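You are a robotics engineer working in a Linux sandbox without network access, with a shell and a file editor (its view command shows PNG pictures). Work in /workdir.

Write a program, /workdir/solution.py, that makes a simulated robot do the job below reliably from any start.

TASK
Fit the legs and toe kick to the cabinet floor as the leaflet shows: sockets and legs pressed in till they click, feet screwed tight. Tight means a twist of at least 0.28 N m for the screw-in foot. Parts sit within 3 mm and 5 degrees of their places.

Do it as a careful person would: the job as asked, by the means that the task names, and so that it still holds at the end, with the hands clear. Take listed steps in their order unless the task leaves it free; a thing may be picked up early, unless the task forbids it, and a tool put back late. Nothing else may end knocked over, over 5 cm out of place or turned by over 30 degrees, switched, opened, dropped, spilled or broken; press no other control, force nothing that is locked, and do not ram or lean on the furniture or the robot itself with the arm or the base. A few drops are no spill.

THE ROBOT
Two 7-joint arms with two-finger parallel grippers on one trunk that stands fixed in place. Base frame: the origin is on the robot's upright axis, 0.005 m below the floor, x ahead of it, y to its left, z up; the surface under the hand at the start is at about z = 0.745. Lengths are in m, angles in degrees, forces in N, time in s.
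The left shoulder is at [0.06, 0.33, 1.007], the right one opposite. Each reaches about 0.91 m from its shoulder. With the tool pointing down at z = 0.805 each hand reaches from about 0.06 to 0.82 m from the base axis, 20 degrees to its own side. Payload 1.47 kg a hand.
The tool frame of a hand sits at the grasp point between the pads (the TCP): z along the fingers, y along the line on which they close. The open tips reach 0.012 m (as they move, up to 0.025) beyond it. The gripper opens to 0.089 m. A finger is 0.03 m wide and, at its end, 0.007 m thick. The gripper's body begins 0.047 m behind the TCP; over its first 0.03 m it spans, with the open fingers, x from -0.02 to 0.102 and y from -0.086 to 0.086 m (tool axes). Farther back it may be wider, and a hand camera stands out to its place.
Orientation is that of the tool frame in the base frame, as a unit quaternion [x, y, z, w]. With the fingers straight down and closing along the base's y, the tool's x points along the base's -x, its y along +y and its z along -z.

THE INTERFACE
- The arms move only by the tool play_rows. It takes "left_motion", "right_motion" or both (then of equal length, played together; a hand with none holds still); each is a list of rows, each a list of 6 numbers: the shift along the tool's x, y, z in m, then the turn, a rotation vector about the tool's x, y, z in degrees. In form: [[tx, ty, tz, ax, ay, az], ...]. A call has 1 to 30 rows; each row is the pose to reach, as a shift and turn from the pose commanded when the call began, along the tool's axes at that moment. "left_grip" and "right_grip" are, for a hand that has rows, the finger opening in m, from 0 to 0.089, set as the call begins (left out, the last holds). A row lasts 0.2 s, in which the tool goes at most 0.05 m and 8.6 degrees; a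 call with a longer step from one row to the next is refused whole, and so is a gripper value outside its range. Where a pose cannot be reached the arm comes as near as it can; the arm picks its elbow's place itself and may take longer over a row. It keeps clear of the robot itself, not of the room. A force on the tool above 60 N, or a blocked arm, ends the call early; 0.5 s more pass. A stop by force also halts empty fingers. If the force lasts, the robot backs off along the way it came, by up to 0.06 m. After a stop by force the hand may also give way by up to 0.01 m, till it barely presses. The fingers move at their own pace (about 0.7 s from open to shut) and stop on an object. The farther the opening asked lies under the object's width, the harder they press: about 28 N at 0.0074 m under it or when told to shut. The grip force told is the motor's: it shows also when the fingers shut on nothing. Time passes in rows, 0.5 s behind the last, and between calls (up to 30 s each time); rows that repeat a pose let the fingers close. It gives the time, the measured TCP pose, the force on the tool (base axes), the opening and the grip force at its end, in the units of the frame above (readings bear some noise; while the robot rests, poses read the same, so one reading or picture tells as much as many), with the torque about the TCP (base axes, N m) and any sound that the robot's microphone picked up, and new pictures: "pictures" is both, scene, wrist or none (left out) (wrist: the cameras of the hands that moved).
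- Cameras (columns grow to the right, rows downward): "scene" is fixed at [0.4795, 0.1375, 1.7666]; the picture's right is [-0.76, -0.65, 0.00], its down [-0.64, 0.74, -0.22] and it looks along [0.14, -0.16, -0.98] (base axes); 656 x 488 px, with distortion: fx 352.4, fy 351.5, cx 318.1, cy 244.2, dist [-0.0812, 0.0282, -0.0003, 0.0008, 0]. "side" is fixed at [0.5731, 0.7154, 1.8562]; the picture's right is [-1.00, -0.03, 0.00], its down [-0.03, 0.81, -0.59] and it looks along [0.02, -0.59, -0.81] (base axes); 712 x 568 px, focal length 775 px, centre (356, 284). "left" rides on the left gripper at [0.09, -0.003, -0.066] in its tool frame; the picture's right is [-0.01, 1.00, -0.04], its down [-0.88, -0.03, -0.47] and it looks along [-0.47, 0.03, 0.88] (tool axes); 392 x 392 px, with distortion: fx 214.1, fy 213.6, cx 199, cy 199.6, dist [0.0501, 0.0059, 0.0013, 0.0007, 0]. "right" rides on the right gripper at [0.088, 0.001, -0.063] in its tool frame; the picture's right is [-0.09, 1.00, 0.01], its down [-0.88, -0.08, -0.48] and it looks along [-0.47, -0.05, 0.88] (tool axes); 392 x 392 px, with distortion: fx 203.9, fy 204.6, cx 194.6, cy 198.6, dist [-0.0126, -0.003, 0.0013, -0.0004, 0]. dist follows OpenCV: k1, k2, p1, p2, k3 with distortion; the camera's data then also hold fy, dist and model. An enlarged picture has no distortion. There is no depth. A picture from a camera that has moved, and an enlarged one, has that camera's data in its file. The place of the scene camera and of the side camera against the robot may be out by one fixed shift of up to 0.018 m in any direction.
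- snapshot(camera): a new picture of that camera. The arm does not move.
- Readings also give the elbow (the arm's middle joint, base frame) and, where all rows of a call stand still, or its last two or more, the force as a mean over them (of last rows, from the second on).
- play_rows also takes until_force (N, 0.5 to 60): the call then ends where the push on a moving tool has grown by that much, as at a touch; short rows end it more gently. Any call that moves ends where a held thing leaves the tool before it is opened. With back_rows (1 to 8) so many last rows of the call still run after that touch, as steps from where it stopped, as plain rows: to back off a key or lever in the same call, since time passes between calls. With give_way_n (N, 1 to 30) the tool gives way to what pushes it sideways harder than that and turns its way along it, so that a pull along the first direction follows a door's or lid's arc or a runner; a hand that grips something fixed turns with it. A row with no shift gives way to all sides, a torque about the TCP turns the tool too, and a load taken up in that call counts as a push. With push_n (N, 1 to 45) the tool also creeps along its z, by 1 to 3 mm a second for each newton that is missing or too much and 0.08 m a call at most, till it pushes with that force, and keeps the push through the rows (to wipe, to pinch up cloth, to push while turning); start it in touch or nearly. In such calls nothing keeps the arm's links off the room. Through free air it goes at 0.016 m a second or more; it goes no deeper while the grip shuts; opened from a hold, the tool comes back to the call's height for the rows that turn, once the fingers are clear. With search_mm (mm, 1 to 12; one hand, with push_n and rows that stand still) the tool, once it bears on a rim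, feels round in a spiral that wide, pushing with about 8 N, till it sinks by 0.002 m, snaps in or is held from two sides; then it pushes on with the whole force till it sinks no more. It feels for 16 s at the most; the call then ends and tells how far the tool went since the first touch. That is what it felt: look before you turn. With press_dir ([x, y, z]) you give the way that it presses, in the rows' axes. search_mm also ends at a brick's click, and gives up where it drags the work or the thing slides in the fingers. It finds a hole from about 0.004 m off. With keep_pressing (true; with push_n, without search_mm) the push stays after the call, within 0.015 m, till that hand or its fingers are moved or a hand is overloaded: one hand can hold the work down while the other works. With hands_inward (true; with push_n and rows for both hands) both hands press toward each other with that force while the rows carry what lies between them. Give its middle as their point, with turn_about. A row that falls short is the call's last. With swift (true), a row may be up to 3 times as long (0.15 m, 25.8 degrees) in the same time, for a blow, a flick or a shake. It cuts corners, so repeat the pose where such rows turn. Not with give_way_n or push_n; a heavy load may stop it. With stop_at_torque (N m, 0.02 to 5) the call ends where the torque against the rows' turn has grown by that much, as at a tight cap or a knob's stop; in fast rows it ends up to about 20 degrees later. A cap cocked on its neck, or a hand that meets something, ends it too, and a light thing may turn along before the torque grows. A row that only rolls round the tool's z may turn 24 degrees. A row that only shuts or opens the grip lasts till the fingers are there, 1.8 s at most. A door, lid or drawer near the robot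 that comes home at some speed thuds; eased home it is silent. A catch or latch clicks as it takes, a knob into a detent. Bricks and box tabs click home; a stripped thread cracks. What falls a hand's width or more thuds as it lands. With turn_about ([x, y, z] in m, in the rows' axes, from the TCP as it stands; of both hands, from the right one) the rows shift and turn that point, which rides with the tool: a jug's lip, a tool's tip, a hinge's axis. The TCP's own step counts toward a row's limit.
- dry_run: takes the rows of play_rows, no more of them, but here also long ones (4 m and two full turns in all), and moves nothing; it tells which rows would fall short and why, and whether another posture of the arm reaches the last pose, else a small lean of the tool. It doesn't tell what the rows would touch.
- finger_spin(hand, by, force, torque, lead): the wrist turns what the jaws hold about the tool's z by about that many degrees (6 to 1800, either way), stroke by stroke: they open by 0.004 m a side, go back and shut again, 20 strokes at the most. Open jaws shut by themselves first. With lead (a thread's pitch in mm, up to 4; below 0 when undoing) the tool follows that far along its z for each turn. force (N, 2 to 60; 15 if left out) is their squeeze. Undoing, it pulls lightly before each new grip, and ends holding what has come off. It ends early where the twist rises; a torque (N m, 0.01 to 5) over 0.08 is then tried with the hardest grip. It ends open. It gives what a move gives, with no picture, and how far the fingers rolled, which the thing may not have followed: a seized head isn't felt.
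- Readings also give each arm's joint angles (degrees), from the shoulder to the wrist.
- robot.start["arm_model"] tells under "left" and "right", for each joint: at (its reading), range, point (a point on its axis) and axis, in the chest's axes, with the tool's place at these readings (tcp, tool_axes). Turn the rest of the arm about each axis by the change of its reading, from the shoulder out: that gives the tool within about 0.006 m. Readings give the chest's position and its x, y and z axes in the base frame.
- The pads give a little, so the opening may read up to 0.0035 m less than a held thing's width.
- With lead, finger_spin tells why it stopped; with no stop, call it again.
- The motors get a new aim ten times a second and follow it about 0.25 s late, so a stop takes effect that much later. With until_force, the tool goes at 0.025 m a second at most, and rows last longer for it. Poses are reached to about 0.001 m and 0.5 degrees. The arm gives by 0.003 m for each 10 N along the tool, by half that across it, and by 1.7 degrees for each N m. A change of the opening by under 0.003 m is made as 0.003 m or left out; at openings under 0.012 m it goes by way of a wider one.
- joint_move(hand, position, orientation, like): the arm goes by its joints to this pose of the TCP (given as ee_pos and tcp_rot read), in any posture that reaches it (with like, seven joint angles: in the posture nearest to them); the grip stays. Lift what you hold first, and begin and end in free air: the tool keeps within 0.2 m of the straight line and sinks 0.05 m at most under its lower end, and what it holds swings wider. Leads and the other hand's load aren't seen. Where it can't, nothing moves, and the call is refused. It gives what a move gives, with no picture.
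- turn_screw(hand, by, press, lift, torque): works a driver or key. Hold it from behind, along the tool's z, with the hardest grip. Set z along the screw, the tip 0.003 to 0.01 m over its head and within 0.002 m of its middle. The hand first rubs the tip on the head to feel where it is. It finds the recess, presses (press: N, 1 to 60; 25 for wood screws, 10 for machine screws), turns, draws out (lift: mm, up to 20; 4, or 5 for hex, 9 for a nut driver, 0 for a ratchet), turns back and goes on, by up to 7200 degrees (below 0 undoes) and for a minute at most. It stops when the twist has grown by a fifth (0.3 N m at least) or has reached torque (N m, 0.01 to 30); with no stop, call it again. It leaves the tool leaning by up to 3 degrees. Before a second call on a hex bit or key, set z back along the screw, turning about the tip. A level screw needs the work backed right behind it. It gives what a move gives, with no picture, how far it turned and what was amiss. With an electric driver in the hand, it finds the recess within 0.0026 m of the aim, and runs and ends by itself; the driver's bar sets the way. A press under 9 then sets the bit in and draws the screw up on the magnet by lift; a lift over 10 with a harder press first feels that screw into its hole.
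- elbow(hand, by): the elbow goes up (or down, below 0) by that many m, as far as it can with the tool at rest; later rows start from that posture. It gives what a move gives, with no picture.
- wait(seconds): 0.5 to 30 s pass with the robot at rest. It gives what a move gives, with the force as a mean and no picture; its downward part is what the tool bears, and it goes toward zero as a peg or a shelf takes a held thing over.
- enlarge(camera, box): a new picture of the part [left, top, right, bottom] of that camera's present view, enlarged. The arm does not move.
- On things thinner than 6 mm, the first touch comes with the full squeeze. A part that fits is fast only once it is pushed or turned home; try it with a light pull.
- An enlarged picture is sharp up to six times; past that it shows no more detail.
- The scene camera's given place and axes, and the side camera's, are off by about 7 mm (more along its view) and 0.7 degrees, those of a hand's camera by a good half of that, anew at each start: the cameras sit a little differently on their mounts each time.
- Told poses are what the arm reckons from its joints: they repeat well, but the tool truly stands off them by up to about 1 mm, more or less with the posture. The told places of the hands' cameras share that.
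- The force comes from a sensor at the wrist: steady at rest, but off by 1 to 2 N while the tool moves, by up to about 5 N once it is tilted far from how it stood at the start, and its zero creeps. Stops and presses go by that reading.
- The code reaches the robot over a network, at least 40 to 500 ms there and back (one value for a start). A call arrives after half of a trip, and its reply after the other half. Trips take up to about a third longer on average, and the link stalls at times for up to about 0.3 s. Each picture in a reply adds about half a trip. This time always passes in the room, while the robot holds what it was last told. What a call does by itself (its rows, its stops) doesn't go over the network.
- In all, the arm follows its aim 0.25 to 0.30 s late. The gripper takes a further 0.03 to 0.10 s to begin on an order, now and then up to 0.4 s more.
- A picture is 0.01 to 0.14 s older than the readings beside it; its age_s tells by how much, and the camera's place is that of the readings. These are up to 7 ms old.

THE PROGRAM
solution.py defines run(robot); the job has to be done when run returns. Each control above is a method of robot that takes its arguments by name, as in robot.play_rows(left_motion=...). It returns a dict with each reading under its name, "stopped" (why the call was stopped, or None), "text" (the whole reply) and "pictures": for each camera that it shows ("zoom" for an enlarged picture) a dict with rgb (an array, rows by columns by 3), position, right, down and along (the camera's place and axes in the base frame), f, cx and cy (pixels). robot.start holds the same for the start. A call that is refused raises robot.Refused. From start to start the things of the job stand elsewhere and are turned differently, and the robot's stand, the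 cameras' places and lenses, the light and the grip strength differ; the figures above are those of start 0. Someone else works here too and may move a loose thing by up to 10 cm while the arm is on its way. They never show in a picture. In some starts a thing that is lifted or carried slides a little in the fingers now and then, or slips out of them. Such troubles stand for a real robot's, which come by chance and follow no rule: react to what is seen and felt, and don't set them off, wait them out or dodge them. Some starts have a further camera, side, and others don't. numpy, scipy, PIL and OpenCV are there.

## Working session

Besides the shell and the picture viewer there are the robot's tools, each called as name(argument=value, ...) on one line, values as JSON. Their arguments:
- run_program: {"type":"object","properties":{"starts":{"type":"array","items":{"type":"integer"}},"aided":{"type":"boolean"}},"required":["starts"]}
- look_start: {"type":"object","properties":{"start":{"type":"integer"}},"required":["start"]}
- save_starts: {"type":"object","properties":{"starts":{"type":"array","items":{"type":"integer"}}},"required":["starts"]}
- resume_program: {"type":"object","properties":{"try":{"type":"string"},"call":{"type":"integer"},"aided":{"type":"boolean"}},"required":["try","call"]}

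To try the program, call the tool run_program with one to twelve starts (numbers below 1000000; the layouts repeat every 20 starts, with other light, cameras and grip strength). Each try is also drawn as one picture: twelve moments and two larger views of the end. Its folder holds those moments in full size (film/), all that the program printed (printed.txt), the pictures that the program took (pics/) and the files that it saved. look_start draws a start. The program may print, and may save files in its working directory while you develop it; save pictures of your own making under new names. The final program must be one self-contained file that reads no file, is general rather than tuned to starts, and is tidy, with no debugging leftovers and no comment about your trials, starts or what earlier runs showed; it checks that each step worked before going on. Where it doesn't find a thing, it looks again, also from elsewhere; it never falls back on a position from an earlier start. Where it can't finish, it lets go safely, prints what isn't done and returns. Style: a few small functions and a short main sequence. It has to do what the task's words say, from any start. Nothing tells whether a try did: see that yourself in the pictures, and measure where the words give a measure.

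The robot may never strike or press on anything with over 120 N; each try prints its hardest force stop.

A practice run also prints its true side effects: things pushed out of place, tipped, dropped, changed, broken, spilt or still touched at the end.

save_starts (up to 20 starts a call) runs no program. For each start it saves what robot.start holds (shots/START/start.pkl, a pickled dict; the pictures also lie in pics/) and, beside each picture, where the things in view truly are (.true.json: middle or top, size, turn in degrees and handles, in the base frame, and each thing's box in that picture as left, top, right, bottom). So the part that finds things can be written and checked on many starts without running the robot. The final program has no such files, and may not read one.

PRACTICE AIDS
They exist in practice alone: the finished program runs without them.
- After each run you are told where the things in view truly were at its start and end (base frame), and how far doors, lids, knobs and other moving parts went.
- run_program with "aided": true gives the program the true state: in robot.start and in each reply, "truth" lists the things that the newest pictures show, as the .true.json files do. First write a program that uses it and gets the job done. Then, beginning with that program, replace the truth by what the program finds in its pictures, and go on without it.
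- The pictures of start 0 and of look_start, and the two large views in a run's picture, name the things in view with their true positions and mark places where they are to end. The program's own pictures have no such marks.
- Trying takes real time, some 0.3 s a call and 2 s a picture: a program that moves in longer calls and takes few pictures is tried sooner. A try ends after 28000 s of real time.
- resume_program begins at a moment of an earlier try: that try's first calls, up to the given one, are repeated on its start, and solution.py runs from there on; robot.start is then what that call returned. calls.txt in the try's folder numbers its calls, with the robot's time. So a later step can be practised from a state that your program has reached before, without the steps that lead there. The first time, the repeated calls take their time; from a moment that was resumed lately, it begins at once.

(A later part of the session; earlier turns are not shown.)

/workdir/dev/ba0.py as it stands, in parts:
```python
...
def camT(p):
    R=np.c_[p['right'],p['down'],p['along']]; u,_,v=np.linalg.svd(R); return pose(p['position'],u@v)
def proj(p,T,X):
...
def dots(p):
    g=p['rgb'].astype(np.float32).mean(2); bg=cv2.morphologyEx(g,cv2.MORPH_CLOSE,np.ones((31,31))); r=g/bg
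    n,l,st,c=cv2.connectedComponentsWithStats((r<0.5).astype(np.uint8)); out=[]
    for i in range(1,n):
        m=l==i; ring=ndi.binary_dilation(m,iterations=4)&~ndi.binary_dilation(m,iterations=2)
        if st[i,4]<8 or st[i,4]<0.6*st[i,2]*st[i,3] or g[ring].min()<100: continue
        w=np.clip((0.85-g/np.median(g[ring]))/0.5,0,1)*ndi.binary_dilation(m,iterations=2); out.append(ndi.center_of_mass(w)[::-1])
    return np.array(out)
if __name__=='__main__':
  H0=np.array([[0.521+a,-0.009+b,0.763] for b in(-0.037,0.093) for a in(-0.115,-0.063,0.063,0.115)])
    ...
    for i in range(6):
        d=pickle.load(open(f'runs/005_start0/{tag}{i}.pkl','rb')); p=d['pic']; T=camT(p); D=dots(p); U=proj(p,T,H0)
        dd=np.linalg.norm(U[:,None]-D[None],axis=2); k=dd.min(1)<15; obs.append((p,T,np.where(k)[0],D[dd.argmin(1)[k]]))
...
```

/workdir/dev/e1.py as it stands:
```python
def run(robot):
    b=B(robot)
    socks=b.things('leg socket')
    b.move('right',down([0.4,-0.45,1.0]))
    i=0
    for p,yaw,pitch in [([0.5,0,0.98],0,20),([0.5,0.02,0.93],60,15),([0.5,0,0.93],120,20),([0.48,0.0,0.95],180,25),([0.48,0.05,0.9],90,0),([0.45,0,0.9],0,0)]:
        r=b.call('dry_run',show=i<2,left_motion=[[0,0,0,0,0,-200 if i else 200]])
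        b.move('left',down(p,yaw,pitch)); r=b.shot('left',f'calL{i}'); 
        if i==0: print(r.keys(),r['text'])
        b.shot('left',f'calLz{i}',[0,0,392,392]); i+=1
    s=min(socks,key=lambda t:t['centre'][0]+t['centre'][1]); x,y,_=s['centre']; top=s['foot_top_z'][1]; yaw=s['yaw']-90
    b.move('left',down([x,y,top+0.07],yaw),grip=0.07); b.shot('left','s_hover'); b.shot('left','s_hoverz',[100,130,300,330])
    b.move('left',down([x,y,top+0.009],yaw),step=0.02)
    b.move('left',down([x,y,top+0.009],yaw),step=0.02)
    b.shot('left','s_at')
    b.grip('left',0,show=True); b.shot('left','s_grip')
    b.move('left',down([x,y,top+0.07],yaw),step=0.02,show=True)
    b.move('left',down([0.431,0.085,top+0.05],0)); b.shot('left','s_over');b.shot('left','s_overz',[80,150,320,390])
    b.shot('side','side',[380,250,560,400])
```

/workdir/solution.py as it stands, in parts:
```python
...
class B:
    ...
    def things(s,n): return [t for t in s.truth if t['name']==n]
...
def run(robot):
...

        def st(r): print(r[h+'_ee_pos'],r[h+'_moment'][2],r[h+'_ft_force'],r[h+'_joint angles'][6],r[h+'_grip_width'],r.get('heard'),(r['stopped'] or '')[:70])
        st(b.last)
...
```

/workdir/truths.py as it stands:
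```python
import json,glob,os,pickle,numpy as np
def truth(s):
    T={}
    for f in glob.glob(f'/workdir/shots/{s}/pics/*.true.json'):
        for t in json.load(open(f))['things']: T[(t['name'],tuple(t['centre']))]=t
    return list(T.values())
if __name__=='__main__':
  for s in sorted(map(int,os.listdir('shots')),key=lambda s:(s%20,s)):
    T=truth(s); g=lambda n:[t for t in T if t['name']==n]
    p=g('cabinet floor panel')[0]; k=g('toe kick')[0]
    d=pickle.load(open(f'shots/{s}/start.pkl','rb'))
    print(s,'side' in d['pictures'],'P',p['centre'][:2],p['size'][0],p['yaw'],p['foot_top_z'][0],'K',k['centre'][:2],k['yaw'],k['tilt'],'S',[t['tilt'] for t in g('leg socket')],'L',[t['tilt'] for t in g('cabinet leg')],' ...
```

```bash
cd /workdir
cat > /tmp/t.py <<'E'
import sys; sys.path.insert(0,'dev'); sys.path.insert(0,'.')
from ba0 import *
from truths import truth
tiles=[]
for s in range(0,60,3):
    d=pickle.load(open(f'shots/{s}/start.pkl','rb')); T=truth(s); p=d['pictures']['right']; im=p['rgb']
    f=cv2.GaussianBlur(im.astype(np.float32),(0,0),0.8)+6
    w=np.log(f[...,0]/f[...,2]); 
    tiles.append(np.hstack([im[...,::-1],cv2.applyColorMap(np.clip((w+0.3)/1.1*255,0,255).astype(np.uint8),cv2.COLORMAP_TURBO)]))
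cv2.imwrite('v/a.png',cv2.resize(np.vstack([np.hstack(tiles[i:i+3]) for i in range(0,15,3)]),None,fx=.75,fy=.75,interpolation=cv2.INTER_AREA))
E
python3 /tmp/t.py
```

```text
(no output)
```

View /workdir/v/a.png

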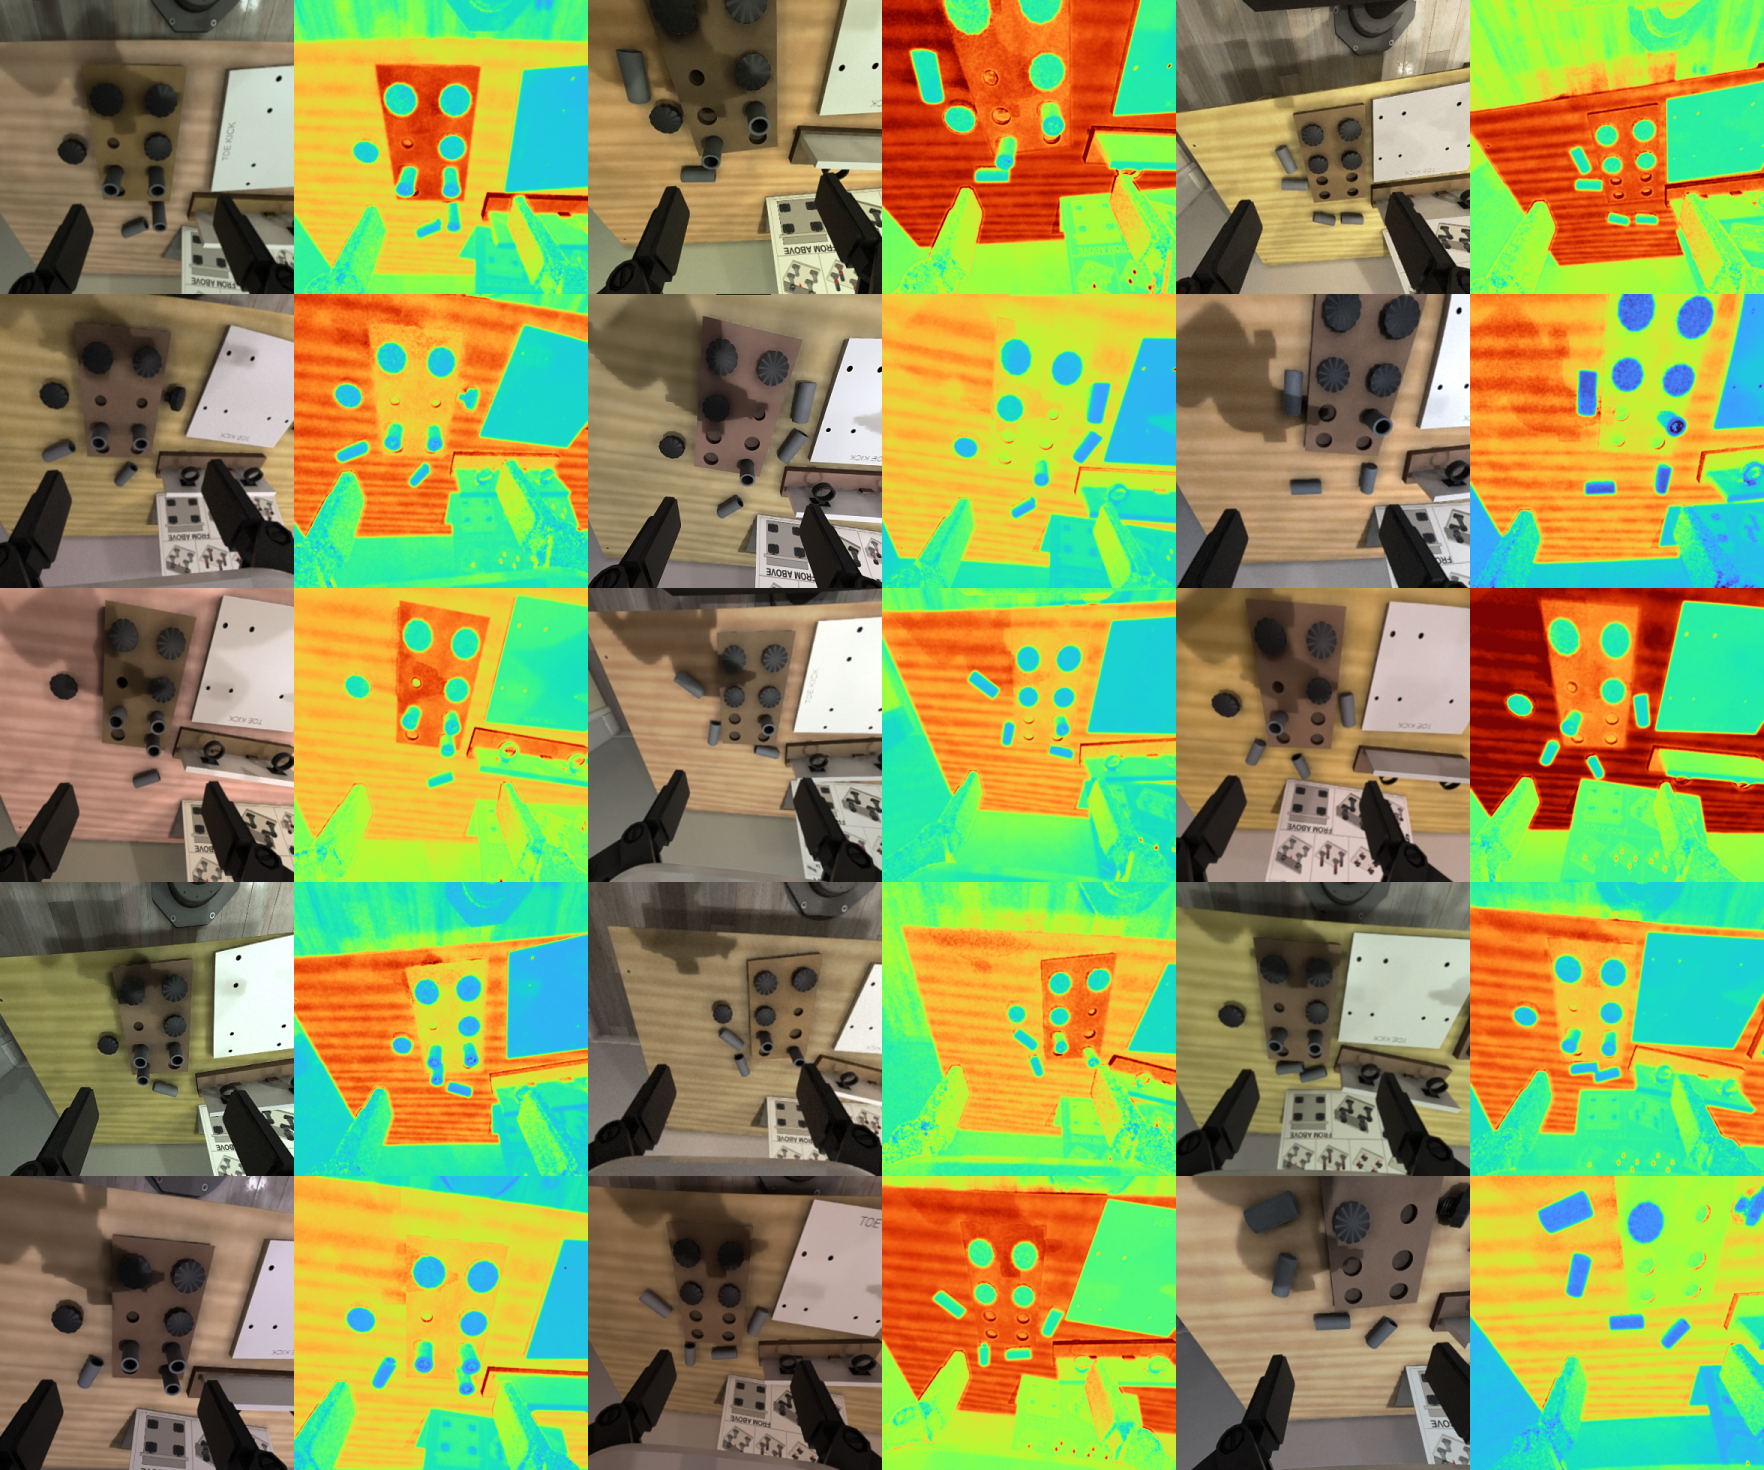

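```bash
cd /workdir
mkdir -p src; cat > src/a_geometry.py <<'E'
"""Fit the sockets, legs, toe kick and feet to the cabinet floor, in the leaflet's order.

The hand cameras are calibrated on the panel's holes. Parts are found by fitting the outlines of
simple solid models to the pictures, and every move is planned against the same models.
Poses are 4x4 matrices in the base frame, lengths in m, angles in degrees.
"""
from collections import namedtuple
from dataclasses import dataclass, replace
from functools import lru_cache
from itertools import combinations, product

import cv2
import numpy as np
from scipy import ndimage
from scipy.optimize import least_squares
from scipy.spatial.transform import Rotation

UP = np.array([0.0, 0.0, 1.0])
OPEN = 0.089


class Setback(Exception):
    """A step went wrong, so the robot has to look again and plan anew."""


# ---------------------------------------------------------------- poses and shapes

def frame(position=(0, 0, 0), axes=np.eye(3)):
    pose = np.eye(4)
    pose[:3, :3], pose[:3, 3] = axes, position
    return pose


def shift(x=0.0, y=0.0, z=0.0):
    return frame((x, y, z))


def turn(x=0.0, y=0.0, z=0.0):
    return frame(axes=cv2.Rodrigues(np.radians([x, y, z]))[0])


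def inverse(pose):
    return frame(-pose[:3, 3] @ pose[:3, :3], pose[:3, :3].T)


def apply(pose, points):
    return points @ pose[:3, :3].T + pose[:3, 3]


def as_row(pose):
    return np.r_[pose[:3, 3], Rotation.from_matrix(pose[:3, :3]).as_rotvec(degrees=True)]


def from_row(row):
    return shift(*row[:3]) @ turn(*row[3:])


def length(vectors):
    return np.linalg.norm(vectors, axis=-1)


def angle(a, b):
    return np.degrees(np.arccos(np.clip(a @ b, -1, 1)))


class Solid:
    """An upright prism with rounded corners. `bevel` (inward, upward) narrows its lower end."""

    def __init__(self, half, heights, corner=0.0, at=(0, 0), bevel=(0, 0), white=False):
        self.middle = np.r_[at, np.mean(heights)]
        self.half = np.r_[half, (heights[1] - heights[0]) / 2]
        self.corner, self.white = corner, white
        around = np.radians(np.arange(5, 360, 10) if corner else np.arange(45, 360, 90))
        spokes = np.c_[np.cos(around), np.sin(around)]
        rings = {(heights[0], bevel[0]), (heights[0] + bevel[1], 0), (heights[1], 0)}
        self.corners = np.vstack([
            np.c_[at + np.sign(spokes) * (self.half[:2] - corner) + spokes * (corner - inset), np.full(len(around), z)]
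            for z, inset in sorted(rings)])

    def distance(self, points):
        over = np.abs(points - self.middle) - self.half + [self.corner, self.corner, 0]
        aside = length(np.maximum(over[:, :2], 0)) - self.corner
        return np.hypot(np.maximum(aside, 0), np.maximum(over[:, 2], 0))

    def cone(self, eye):
        """The corners on the outline seen from `eye`, and the outward normals of the sight planes between them."""
        rays = self.corners - eye
        ahead = np.clip(eye, self.middle - self.half, self.middle + self.half) - eye + 1e-9
        across = np.linalg.svd(ahead[None])[2][1:]
        flat = rays @ across.T / (rays @ ahead / length(ahead))[:, None]
        rim = rays[cv2.convexHull(np.float32(flat), returnPoints=False)[:, 0]]
        normals = np.cross(rim, np.roll(rim, -1, axis=0))
        normals *= (-np.sign(normals @ (self.middle - eye)) / (length(normals) + 1e-15))[:, None]
        return rim + eye, normals


def rod(radius, heights, **details):
    return Solid((radius, radius), heights, radius, **details)


@dataclass(eq=False)
class Thing:
    kind: str
    solids: list
    pose: np.ndarray

    def at(self, pose):
        return replace(self, pose=pose)

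    @property
    def corners(self):
        return apply(self.pose, np.vstack([solid.corners for solid in self.solids]))

    @property
    def middle(self):
        return apply(self.pose, self.solids[0].middle)

    @property
    def tilt(self):
        return angle(self.pose[:3, 2], UP)

    def distance(self, points):
        local = apply(inverse(self.pose), points)
        return np.min([solid.distance(local) for solid in self.solids], axis=0)

    def cones(self, eye):
        local = apply(inverse(self.pose), eye)
        for solid in self.solids:
            rim, normals = solid.cone(local)
            yield apply(self.pose, rim), normals @ self.pose[:3, :3].T, solid.white


def fingertip(opening):
    """How far the fingertips reach beyond the TCP."""
    return np.sqrt(0.055 ** 2 - (opening / 2 - 0.007) ** 2) - 0.029


@lru_cache(maxsize=None)
def hand_solids(opening):
    """Fingers, knuckles, body, wrist and camera in the tool frame."""
    tip, pad = fingertip(opening), opening / 2
    steps = ((0.004, 0.014, 0.0), (0.0065, 0.036, 0.014), (0.013, 0.06, 0.036), (0.021, 0.11, 0.055))
    fingers = [Solid((0.016, half), (tip - back, tip - front), at=(0, side * (pad + half)))
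               for side in (-1, 1) for half, back, front in steps]
    return fingers + [Solid((0.02, 0.04), (-0.1, -0.047)), Solid((0.038, 0.06), (-0.16, -0.08), 0.02),
                      rod(0.06, (-0.3, -0.15)), Solid((0.026, 0.024), (-0.11, -0.05), at=(0.097, 0))]


def hand(pose, opening):
    return Thing("hand", hand_solids(round(opening, 3)), pose)


E
cat > src/b_vision.py <<'E'
# ---------------------------------------------------------------- pictures

class View:
    """An undistorted picture. Wood is warm (red over blue) even in shadow; the parts are neutral."""

    def __init__(self, picture, correction=np.eye(4), fingers=None):
        self.focal = np.array([picture["f"], picture.get("fy", picture["f"])])
        self.centre = np.array([picture["cx"], picture["cy"]]) - 0.5
        lens = np.r_[np.c_[np.diag(self.focal), self.centre], [[0, 0, 1]]]
        self.size = np.array(picture["rgb"].shape[1::-1])
        source = cv2.initUndistortRectifyMap(lens, np.array(picture.get("dist", [0.0] * 5)), None, lens,
                                             self.size.tolist(), cv2.CV_32FC1)
        rgb = cv2.remap(np.float32(picture["rgb"]), *source, cv2.INTER_LINEAR, borderMode=cv2.BORDER_REPLICATE)
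        self.rgb = cv2.GaussianBlur(rgb, (0, 0), 0.7)
        self.warmth = np.log((self.rgb[..., 0] + 8) / (self.rgb[..., 2] + 8))
        self.light = np.log(self.rgb.mean(axis=2) + 12)
        axes = Rotation.from_matrix(np.c_[picture["right"], picture["down"], picture["along"]]).as_matrix()
        self.pose = frame(picture["position"], axes) @ correction
        self.in_front = [fingers] if fingers else []

    @property
    def eye(self):
        return self.pose[:3, 3]

    def project(self, points):
        local = (points - self.eye) @ self.pose[:3, :3]
        return local[..., :2] / np.maximum(local[..., 2:], 1e-3) * self.focal + self.centre

    def on_level(self, pixels, z):
        rays = np.c_[(pixels - self.centre) / self.focal, np.ones(len(pixels))] @ self.pose[:3, :3].T
        return self.eye + rays * (z - self.eye[2]) / rays[:, 2:]

    def read(self, layer, pixels):
        pixels = np.float32(pixels)
        return cv2.remap(layer, pixels[..., 0], pixels[..., 1], cv2.INTER_LINEAR, borderMode=cv2.BORDER_REPLICATE)

    def blinds(self, things=()):
        """The sight planes round the fingers and round other things that may hide something."""
        return [normals for thing in [*self.in_front, *things] for _, normals, _ in thing.cones(self.eye)]

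    def shows(self, points, blinds):
        pixels, rays = self.project(points), points - self.eye
        shown = ((pixels > 6) & (pixels < self.size - 7)).all(axis=-1)
        rays = rays / length(rays)[..., None]
        for normals in blinds:
            shown[shown] = (rays[shown] @ normals.T).max(axis=-1) > 0.008
        return shown


def outline(view, things, blinds, spacing=0.002):
    """Points on the visible outline of the things, their outward directions in the picture, and which are white."""
    cones = [cone for thing in things for cone in thing.cones(view.eye)]
    points, outward, owner = [], [], []
    for index, (rim, normals, white) in enumerate(cones):
        loop = np.vstack([rim, rim[:1]])
        run = np.r_[0, np.cumsum(length(np.diff(loop, axis=0)))]
        marks = np.arange(spacing / 2, run[-1], spacing * (2 if white else 1))
        points.append(np.transpose([np.interp(marks, run, column) for column in loop.T]))
        outward.append(normals[np.searchsorted(run, marks) - 1] @ view.pose[:3, :2])
        owner.append(np.full(len(marks), index))
    points, outward, owner = map(np.concatenate, (points, outward, owner))
    keep = view.shows(points, blinds)
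    for index, (_, normals, white) in enumerate(cones):
        if not white:
            keep &= (owner == index) | (((points - view.eye) @ normals.T).max(axis=1) > 2e-4)
    whites = np.array([white for _, _, white in cones])
    return points[keep], outward[keep] / length(outward[keep])[:, None], whites[owner[keep]]


def edge_offsets(view, pixels, outward, white, reach):
    """How many pixels outward of each outline point the nearest fitting edge lies; NaN where there is none."""
    steps = np.arange(-np.ceil(reach) - 4, np.ceil(reach) + 4.1, 0.5)
    lines = pixels[:, None] + steps[:, None] * outward[:, None]
    warmth, light, rgb = (view.read(layer, lines) for layer in (view.warmth, view.light, view.rgb))
    warmer = np.maximum(warmth[:, 8:] - warmth[:, :-8], 0) / 0.3
    lighter = np.maximum(light[:, 8:] - light[:, :-8], 0) / 0.7 * ~white[:, None]
    strength = np.hypot(warmer, lighter)[:, 4:-4]
    best = np.argmax(np.tanh(strength) * (1 - 0.5 * (steps[8:-8] / steps[8]) ** 2), axis=1)
    rows, near = np.arange(len(pixels))[:, None], best[:, None] + 8 + np.arange(-6, 7)
    jump = rgb[rows, near[:, -1:]] - rgb[rows, near[:, :1]]
    slope = ((rgb[rows, near + 1] - rgb[rows, near - 1]) * jump).sum(axis=2)
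    slope = np.maximum(slope - 0.5 * slope.max(axis=1, keepdims=True), 1e-9)
    offsets = (slope * steps[near]).sum(axis=1) / slope.sum(axis=1)
    return np.where(strength[rows[:, 0], best] > 0.35, offsets, np.nan)


def fit(views, things, slack, axes=np.eye(3), others=(), reaches=(0.006, 0.004, 0.002, 0.001)):
    """Move the things together until their outlines lie on the views' edges.

    `slack` is how far they may be expected to be off along and about the `axes`.
    Returns the first thing at its fitted pose, and the share of the outline that was found.
    """
    pivot, slack = frame(things[0].middle, axes), np.array(slack, float)
    blinds = [view.blinds(others) for view in views]
    amounts, move, share = np.zeros(7), np.eye(4), 0.0
    for reach in reaches:
        slopes, misses, spans = [], [], []
        for view, blind in zip(views, blinds):
            points, outward, white = outline(view, [thing.at(move @ thing.pose) for thing in things], blind)
            if len(points) < 8:
                continue
            pixels, arms = view.project(points), points - apply(move, pivot[:3, 3])
            span = np.clip(reach * view.focal[0] / np.median(length(points - view.eye)), 2, 40)
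            motions = [*axes.T, *(np.radians(np.cross(axis, arms)) for axis in axes.T)]
            rates = [((view.project(points + 1e-3 * scale * motion) - pixels) * outward).sum(axis=1) * 1e3
                     for scale, motion in zip(slack, motions)]
            slopes.append(np.c_[np.transpose(rates), np.full(len(points), EDGE_BIAS)])
            misses.append(edge_offsets(view, pixels, outward, white, span) - EDGE_BIAS * amounts[6])
            spans.append(np.full(len(points), span))
        if not slopes:
            return things[0], 0.0
        slopes, misses, spans = map(np.concatenate, (slopes, misses, spans))
        misses, step = np.nan_to_num(misses, nan=1e3), np.zeros(7)
        for narrowing in (1.5, 1.0, 0.7, 0.7):
            weighted = slopes.T * np.maximum(1 - ((misses - slopes @ step) / (narrowing * spans)) ** 2, 0) ** 2
            step = np.linalg.solve(weighted @ slopes + np.eye(7), weighted @ misses - amounts)
        amounts += step
        move = pivot @ from_row(amounts[:6] * slack) @ inverse(pivot)
        share = np.mean(np.exp(-((misses - slopes @ step) / (0.6 * spans)) ** 2))
    return things[0].at(move @ things[0].pose), share


EDGE_BIAS = 0.03
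E
cat > dev/dims.py <<'E'
import sys,pickle; sys.path.insert(0,'dev')
exec(open('src/a_geometry.py').read()); exec(open('src/b_vision.py').read())
import ba0
np.set_printoptions(precision=4,suppress=True,linewidth=160)
H=np.c_[np.array([[0.4035,0.4588,0.5837,0.639,0.4041,0.4593,0.5842,0.6395],[-0.0495,-0.0498,-0.0504,-0.0507,0.0732,0.073,0.0725,0.0722]]).T,np.full(8,0.7629)]
def load(f,C=np.eye(4)):
    d=pickle.load(open(f'runs/{f}.pkl','rb')); h=d['cam']
    return View(d['pic'],C,Thing('f',hand_solids(d['last'][h+'_grip_width'])[:8],d[h])),d
def cal(fs):
    obs=[]
    for f in fs:
        v,d=load(f); D=ba0.dots({'rgb':v.rgb}); dd=length(v.project(H)[:,None]-D); k=dd.min(1)<12; obs.append((v,v.pose.copy(),k,D[dd.argmin(1)[k]]))
    def res(x):
        o=[]
        for v,P,k,D in obs: v.pose=P@from_row(x[:6]); o.append((v.project(H[k]+x[6:])-D).ravel())
        return np.concatenate(o)
    s=least_squares(res,np.zeros(9)); print(s.x,s.fun.std()); return from_row(s.x[:6])
def draw(v,things,others=(),k=2):
    im=cv2.resize(np.clip(255*(v.rgb[...,::-1]/255)**0.7,0,255).astype(np.uint8),None,fx=k,fy=k)
    p,o,w=outline(v,things,v.blinds(others))
    for u in v.project(p): cv2.circle(im,tuple(np.int32((u+.5)*k*8-4)),6,(0,255,0),-1,cv2.LINE_AA,3)
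    for t in v.in_front:
        p,o,w=outline(v,[t],[],0.001)
        for u in v.project(p): cv2.circle(im,tuple(np.int32((u+.5)*k)),1,(0,0,255),-1)
    return im
if __name__=='__main__':
  CL=cal([f'005_start0/calL{i}' for i in range(6)]); CR=cal([f'008_start0/calR{i}' for i in range(4)])
  s=1.024
  def opt(name,mk,x0,views):
    x=np.array(x0,float)
    for reach in(8,5,3,3,3):
        t=mk(x); E=[]
        for v in views:
            p,o,w=outline(v,[t],v.blinds(),0.001); px=v.project(p); e=edge_offsets(v,px,o,w,reach); k=~np.isnan(e); u=(px+o*e[:,None])[k]
            E.append((np.c_[(u-v.centre)/v.focal,np.ones(len(u))]@v.pose[:3,:3].T,w[k]))
        def res(y):
            t=mk(y); o=[]
            for v,(r,w) in zip(views,E):
                D=np.array([np.where(w==wh,(r@n.T).max(1),9) for _,n,wh in t.cones(v.eye)]); o.append(D.min(0)*v.focal[0])
            return np.r_[np.concatenate(o),(y-x0)*0.1]
        q=least_squares(res,x,loss='cauchy',f_scale=0.5,diff_step=None,x_scale=1.0,jac=lambda y:np.transpose([(res(y+0.02*e)-res(y-0.02*e))/0.04 for e in np.eye(len(y))])); x=q.x
    print(name,x.round(2),np.median(abs(q.fun)).round(2)); return [draw(v,[mk(x)],k=1) for v in views]
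  m=s/1000
  ims=opt('socket xyyaw hx hy r ph cupr cuph',lambda x:Thing('s',[Solid(x[3:5]*m,(0,x[6]*m),x[5]*m),rod(x[7]*m,(0,x[8]*m))],shift(x[0]/1e3,x[1]/1e3,0.7629+0.004*s)@turn(z=x[2])),[465,194,86,36,25,10,4,22.5,26],[load('005_start0/'+f,CL)[0] for f in('s_hoverz','s_at','calL3','calL0','calL1')])[:2]
  ims+=opt('foot xy headr z0 z1 collr z studr',lambda x:Thing('s',[rod(x[2]*m,x[3:5]*m),rod(x[5]*m,(x[6]*m,x[3]*m)),rod(x[7]*m,(0,x[6]*m))],shift(x[0]/1e3,x[1]/1e3,0.7629-0.018*s)),[509,-443,26.5,24,38,17,16,11],[load('008_start0/'+f,CR)[0] for f in('footz0','footz1','foot2')])[:2]
  ims+=opt('leg xyyaw r len bev',lambda x:Thing('s',[rod(x[3]*m,(0,x[4]*m),bevel=x[5:7]*m)],shift(x[0]/1e3,x[1]/1e3,0.7629-0.001*s)@turn(z=x[2])@turn(y=90)@shift(z=-0.04)),[787,-348,118,17,78,2,5],[load('007_start0/'+f,CR)[0] for f in('lyingz0','lyingz1')])
  ims+=opt('kick xyyaw hl ht h off ringr z0 z1',lambda x:Thing('s',[Solid(x[3:5]*m,(0,x[5]*m),at=(0,x[6]*m),white=True)]+[rod(x[7]*m,x[8:10]*m,at=(a*88*m,0)) for a in(-1,1)],shift(x[0]/1e3,x[1]/1e3,0.7629+0.004*s)@turn(z=x[2])),[711,-19,-98,151.3,8,84,39,23.5,42,56],[load('008_start0/'+f,CR)[0] for f in('kickz0','kickz1','kick0','kick2','calR0')]+[load('005_start0/calL3',CL)[0]])
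  cv2.imwrite('v/a.png',np.vstack([np.hstack(ims[i:i+4]) for i in(0,4,8)]))
E
python3 dev/dims.py
```

```text
[-0.0021 -0.0009  0.0051 -0.0015 -0.2732 -0.1714  0.     -0.0001  0.0001] 0.08708908849066092
[ 0.0035 -0.0043 -0.0015 -0.02   -0.0449  0.0308 -0.0004  0.0003  0.0005] 0.111304396542516
socket xyyaw hx hy r ph cupr cuph [465.63 193.93  85.77  35.99  25.05  12.39   3.58  21.77  26.17] 0.2
foot xy headr z0 z1 collr z studr [ 508.69 -441.94   26.45   22.73   38.04   16.84   16.28   11.11] 0.44
leg xyyaw r len bev [ 787.78 -348.51  117.86   17.18   78.31    2.05    2.5 ] 0.53
kick xyyaw hl ht h off ringr z0 z1 [709.45 -18.63 -97.88 151.6    7.45  83.71  40.72  22.15  44.52  60.07] 0.36
```

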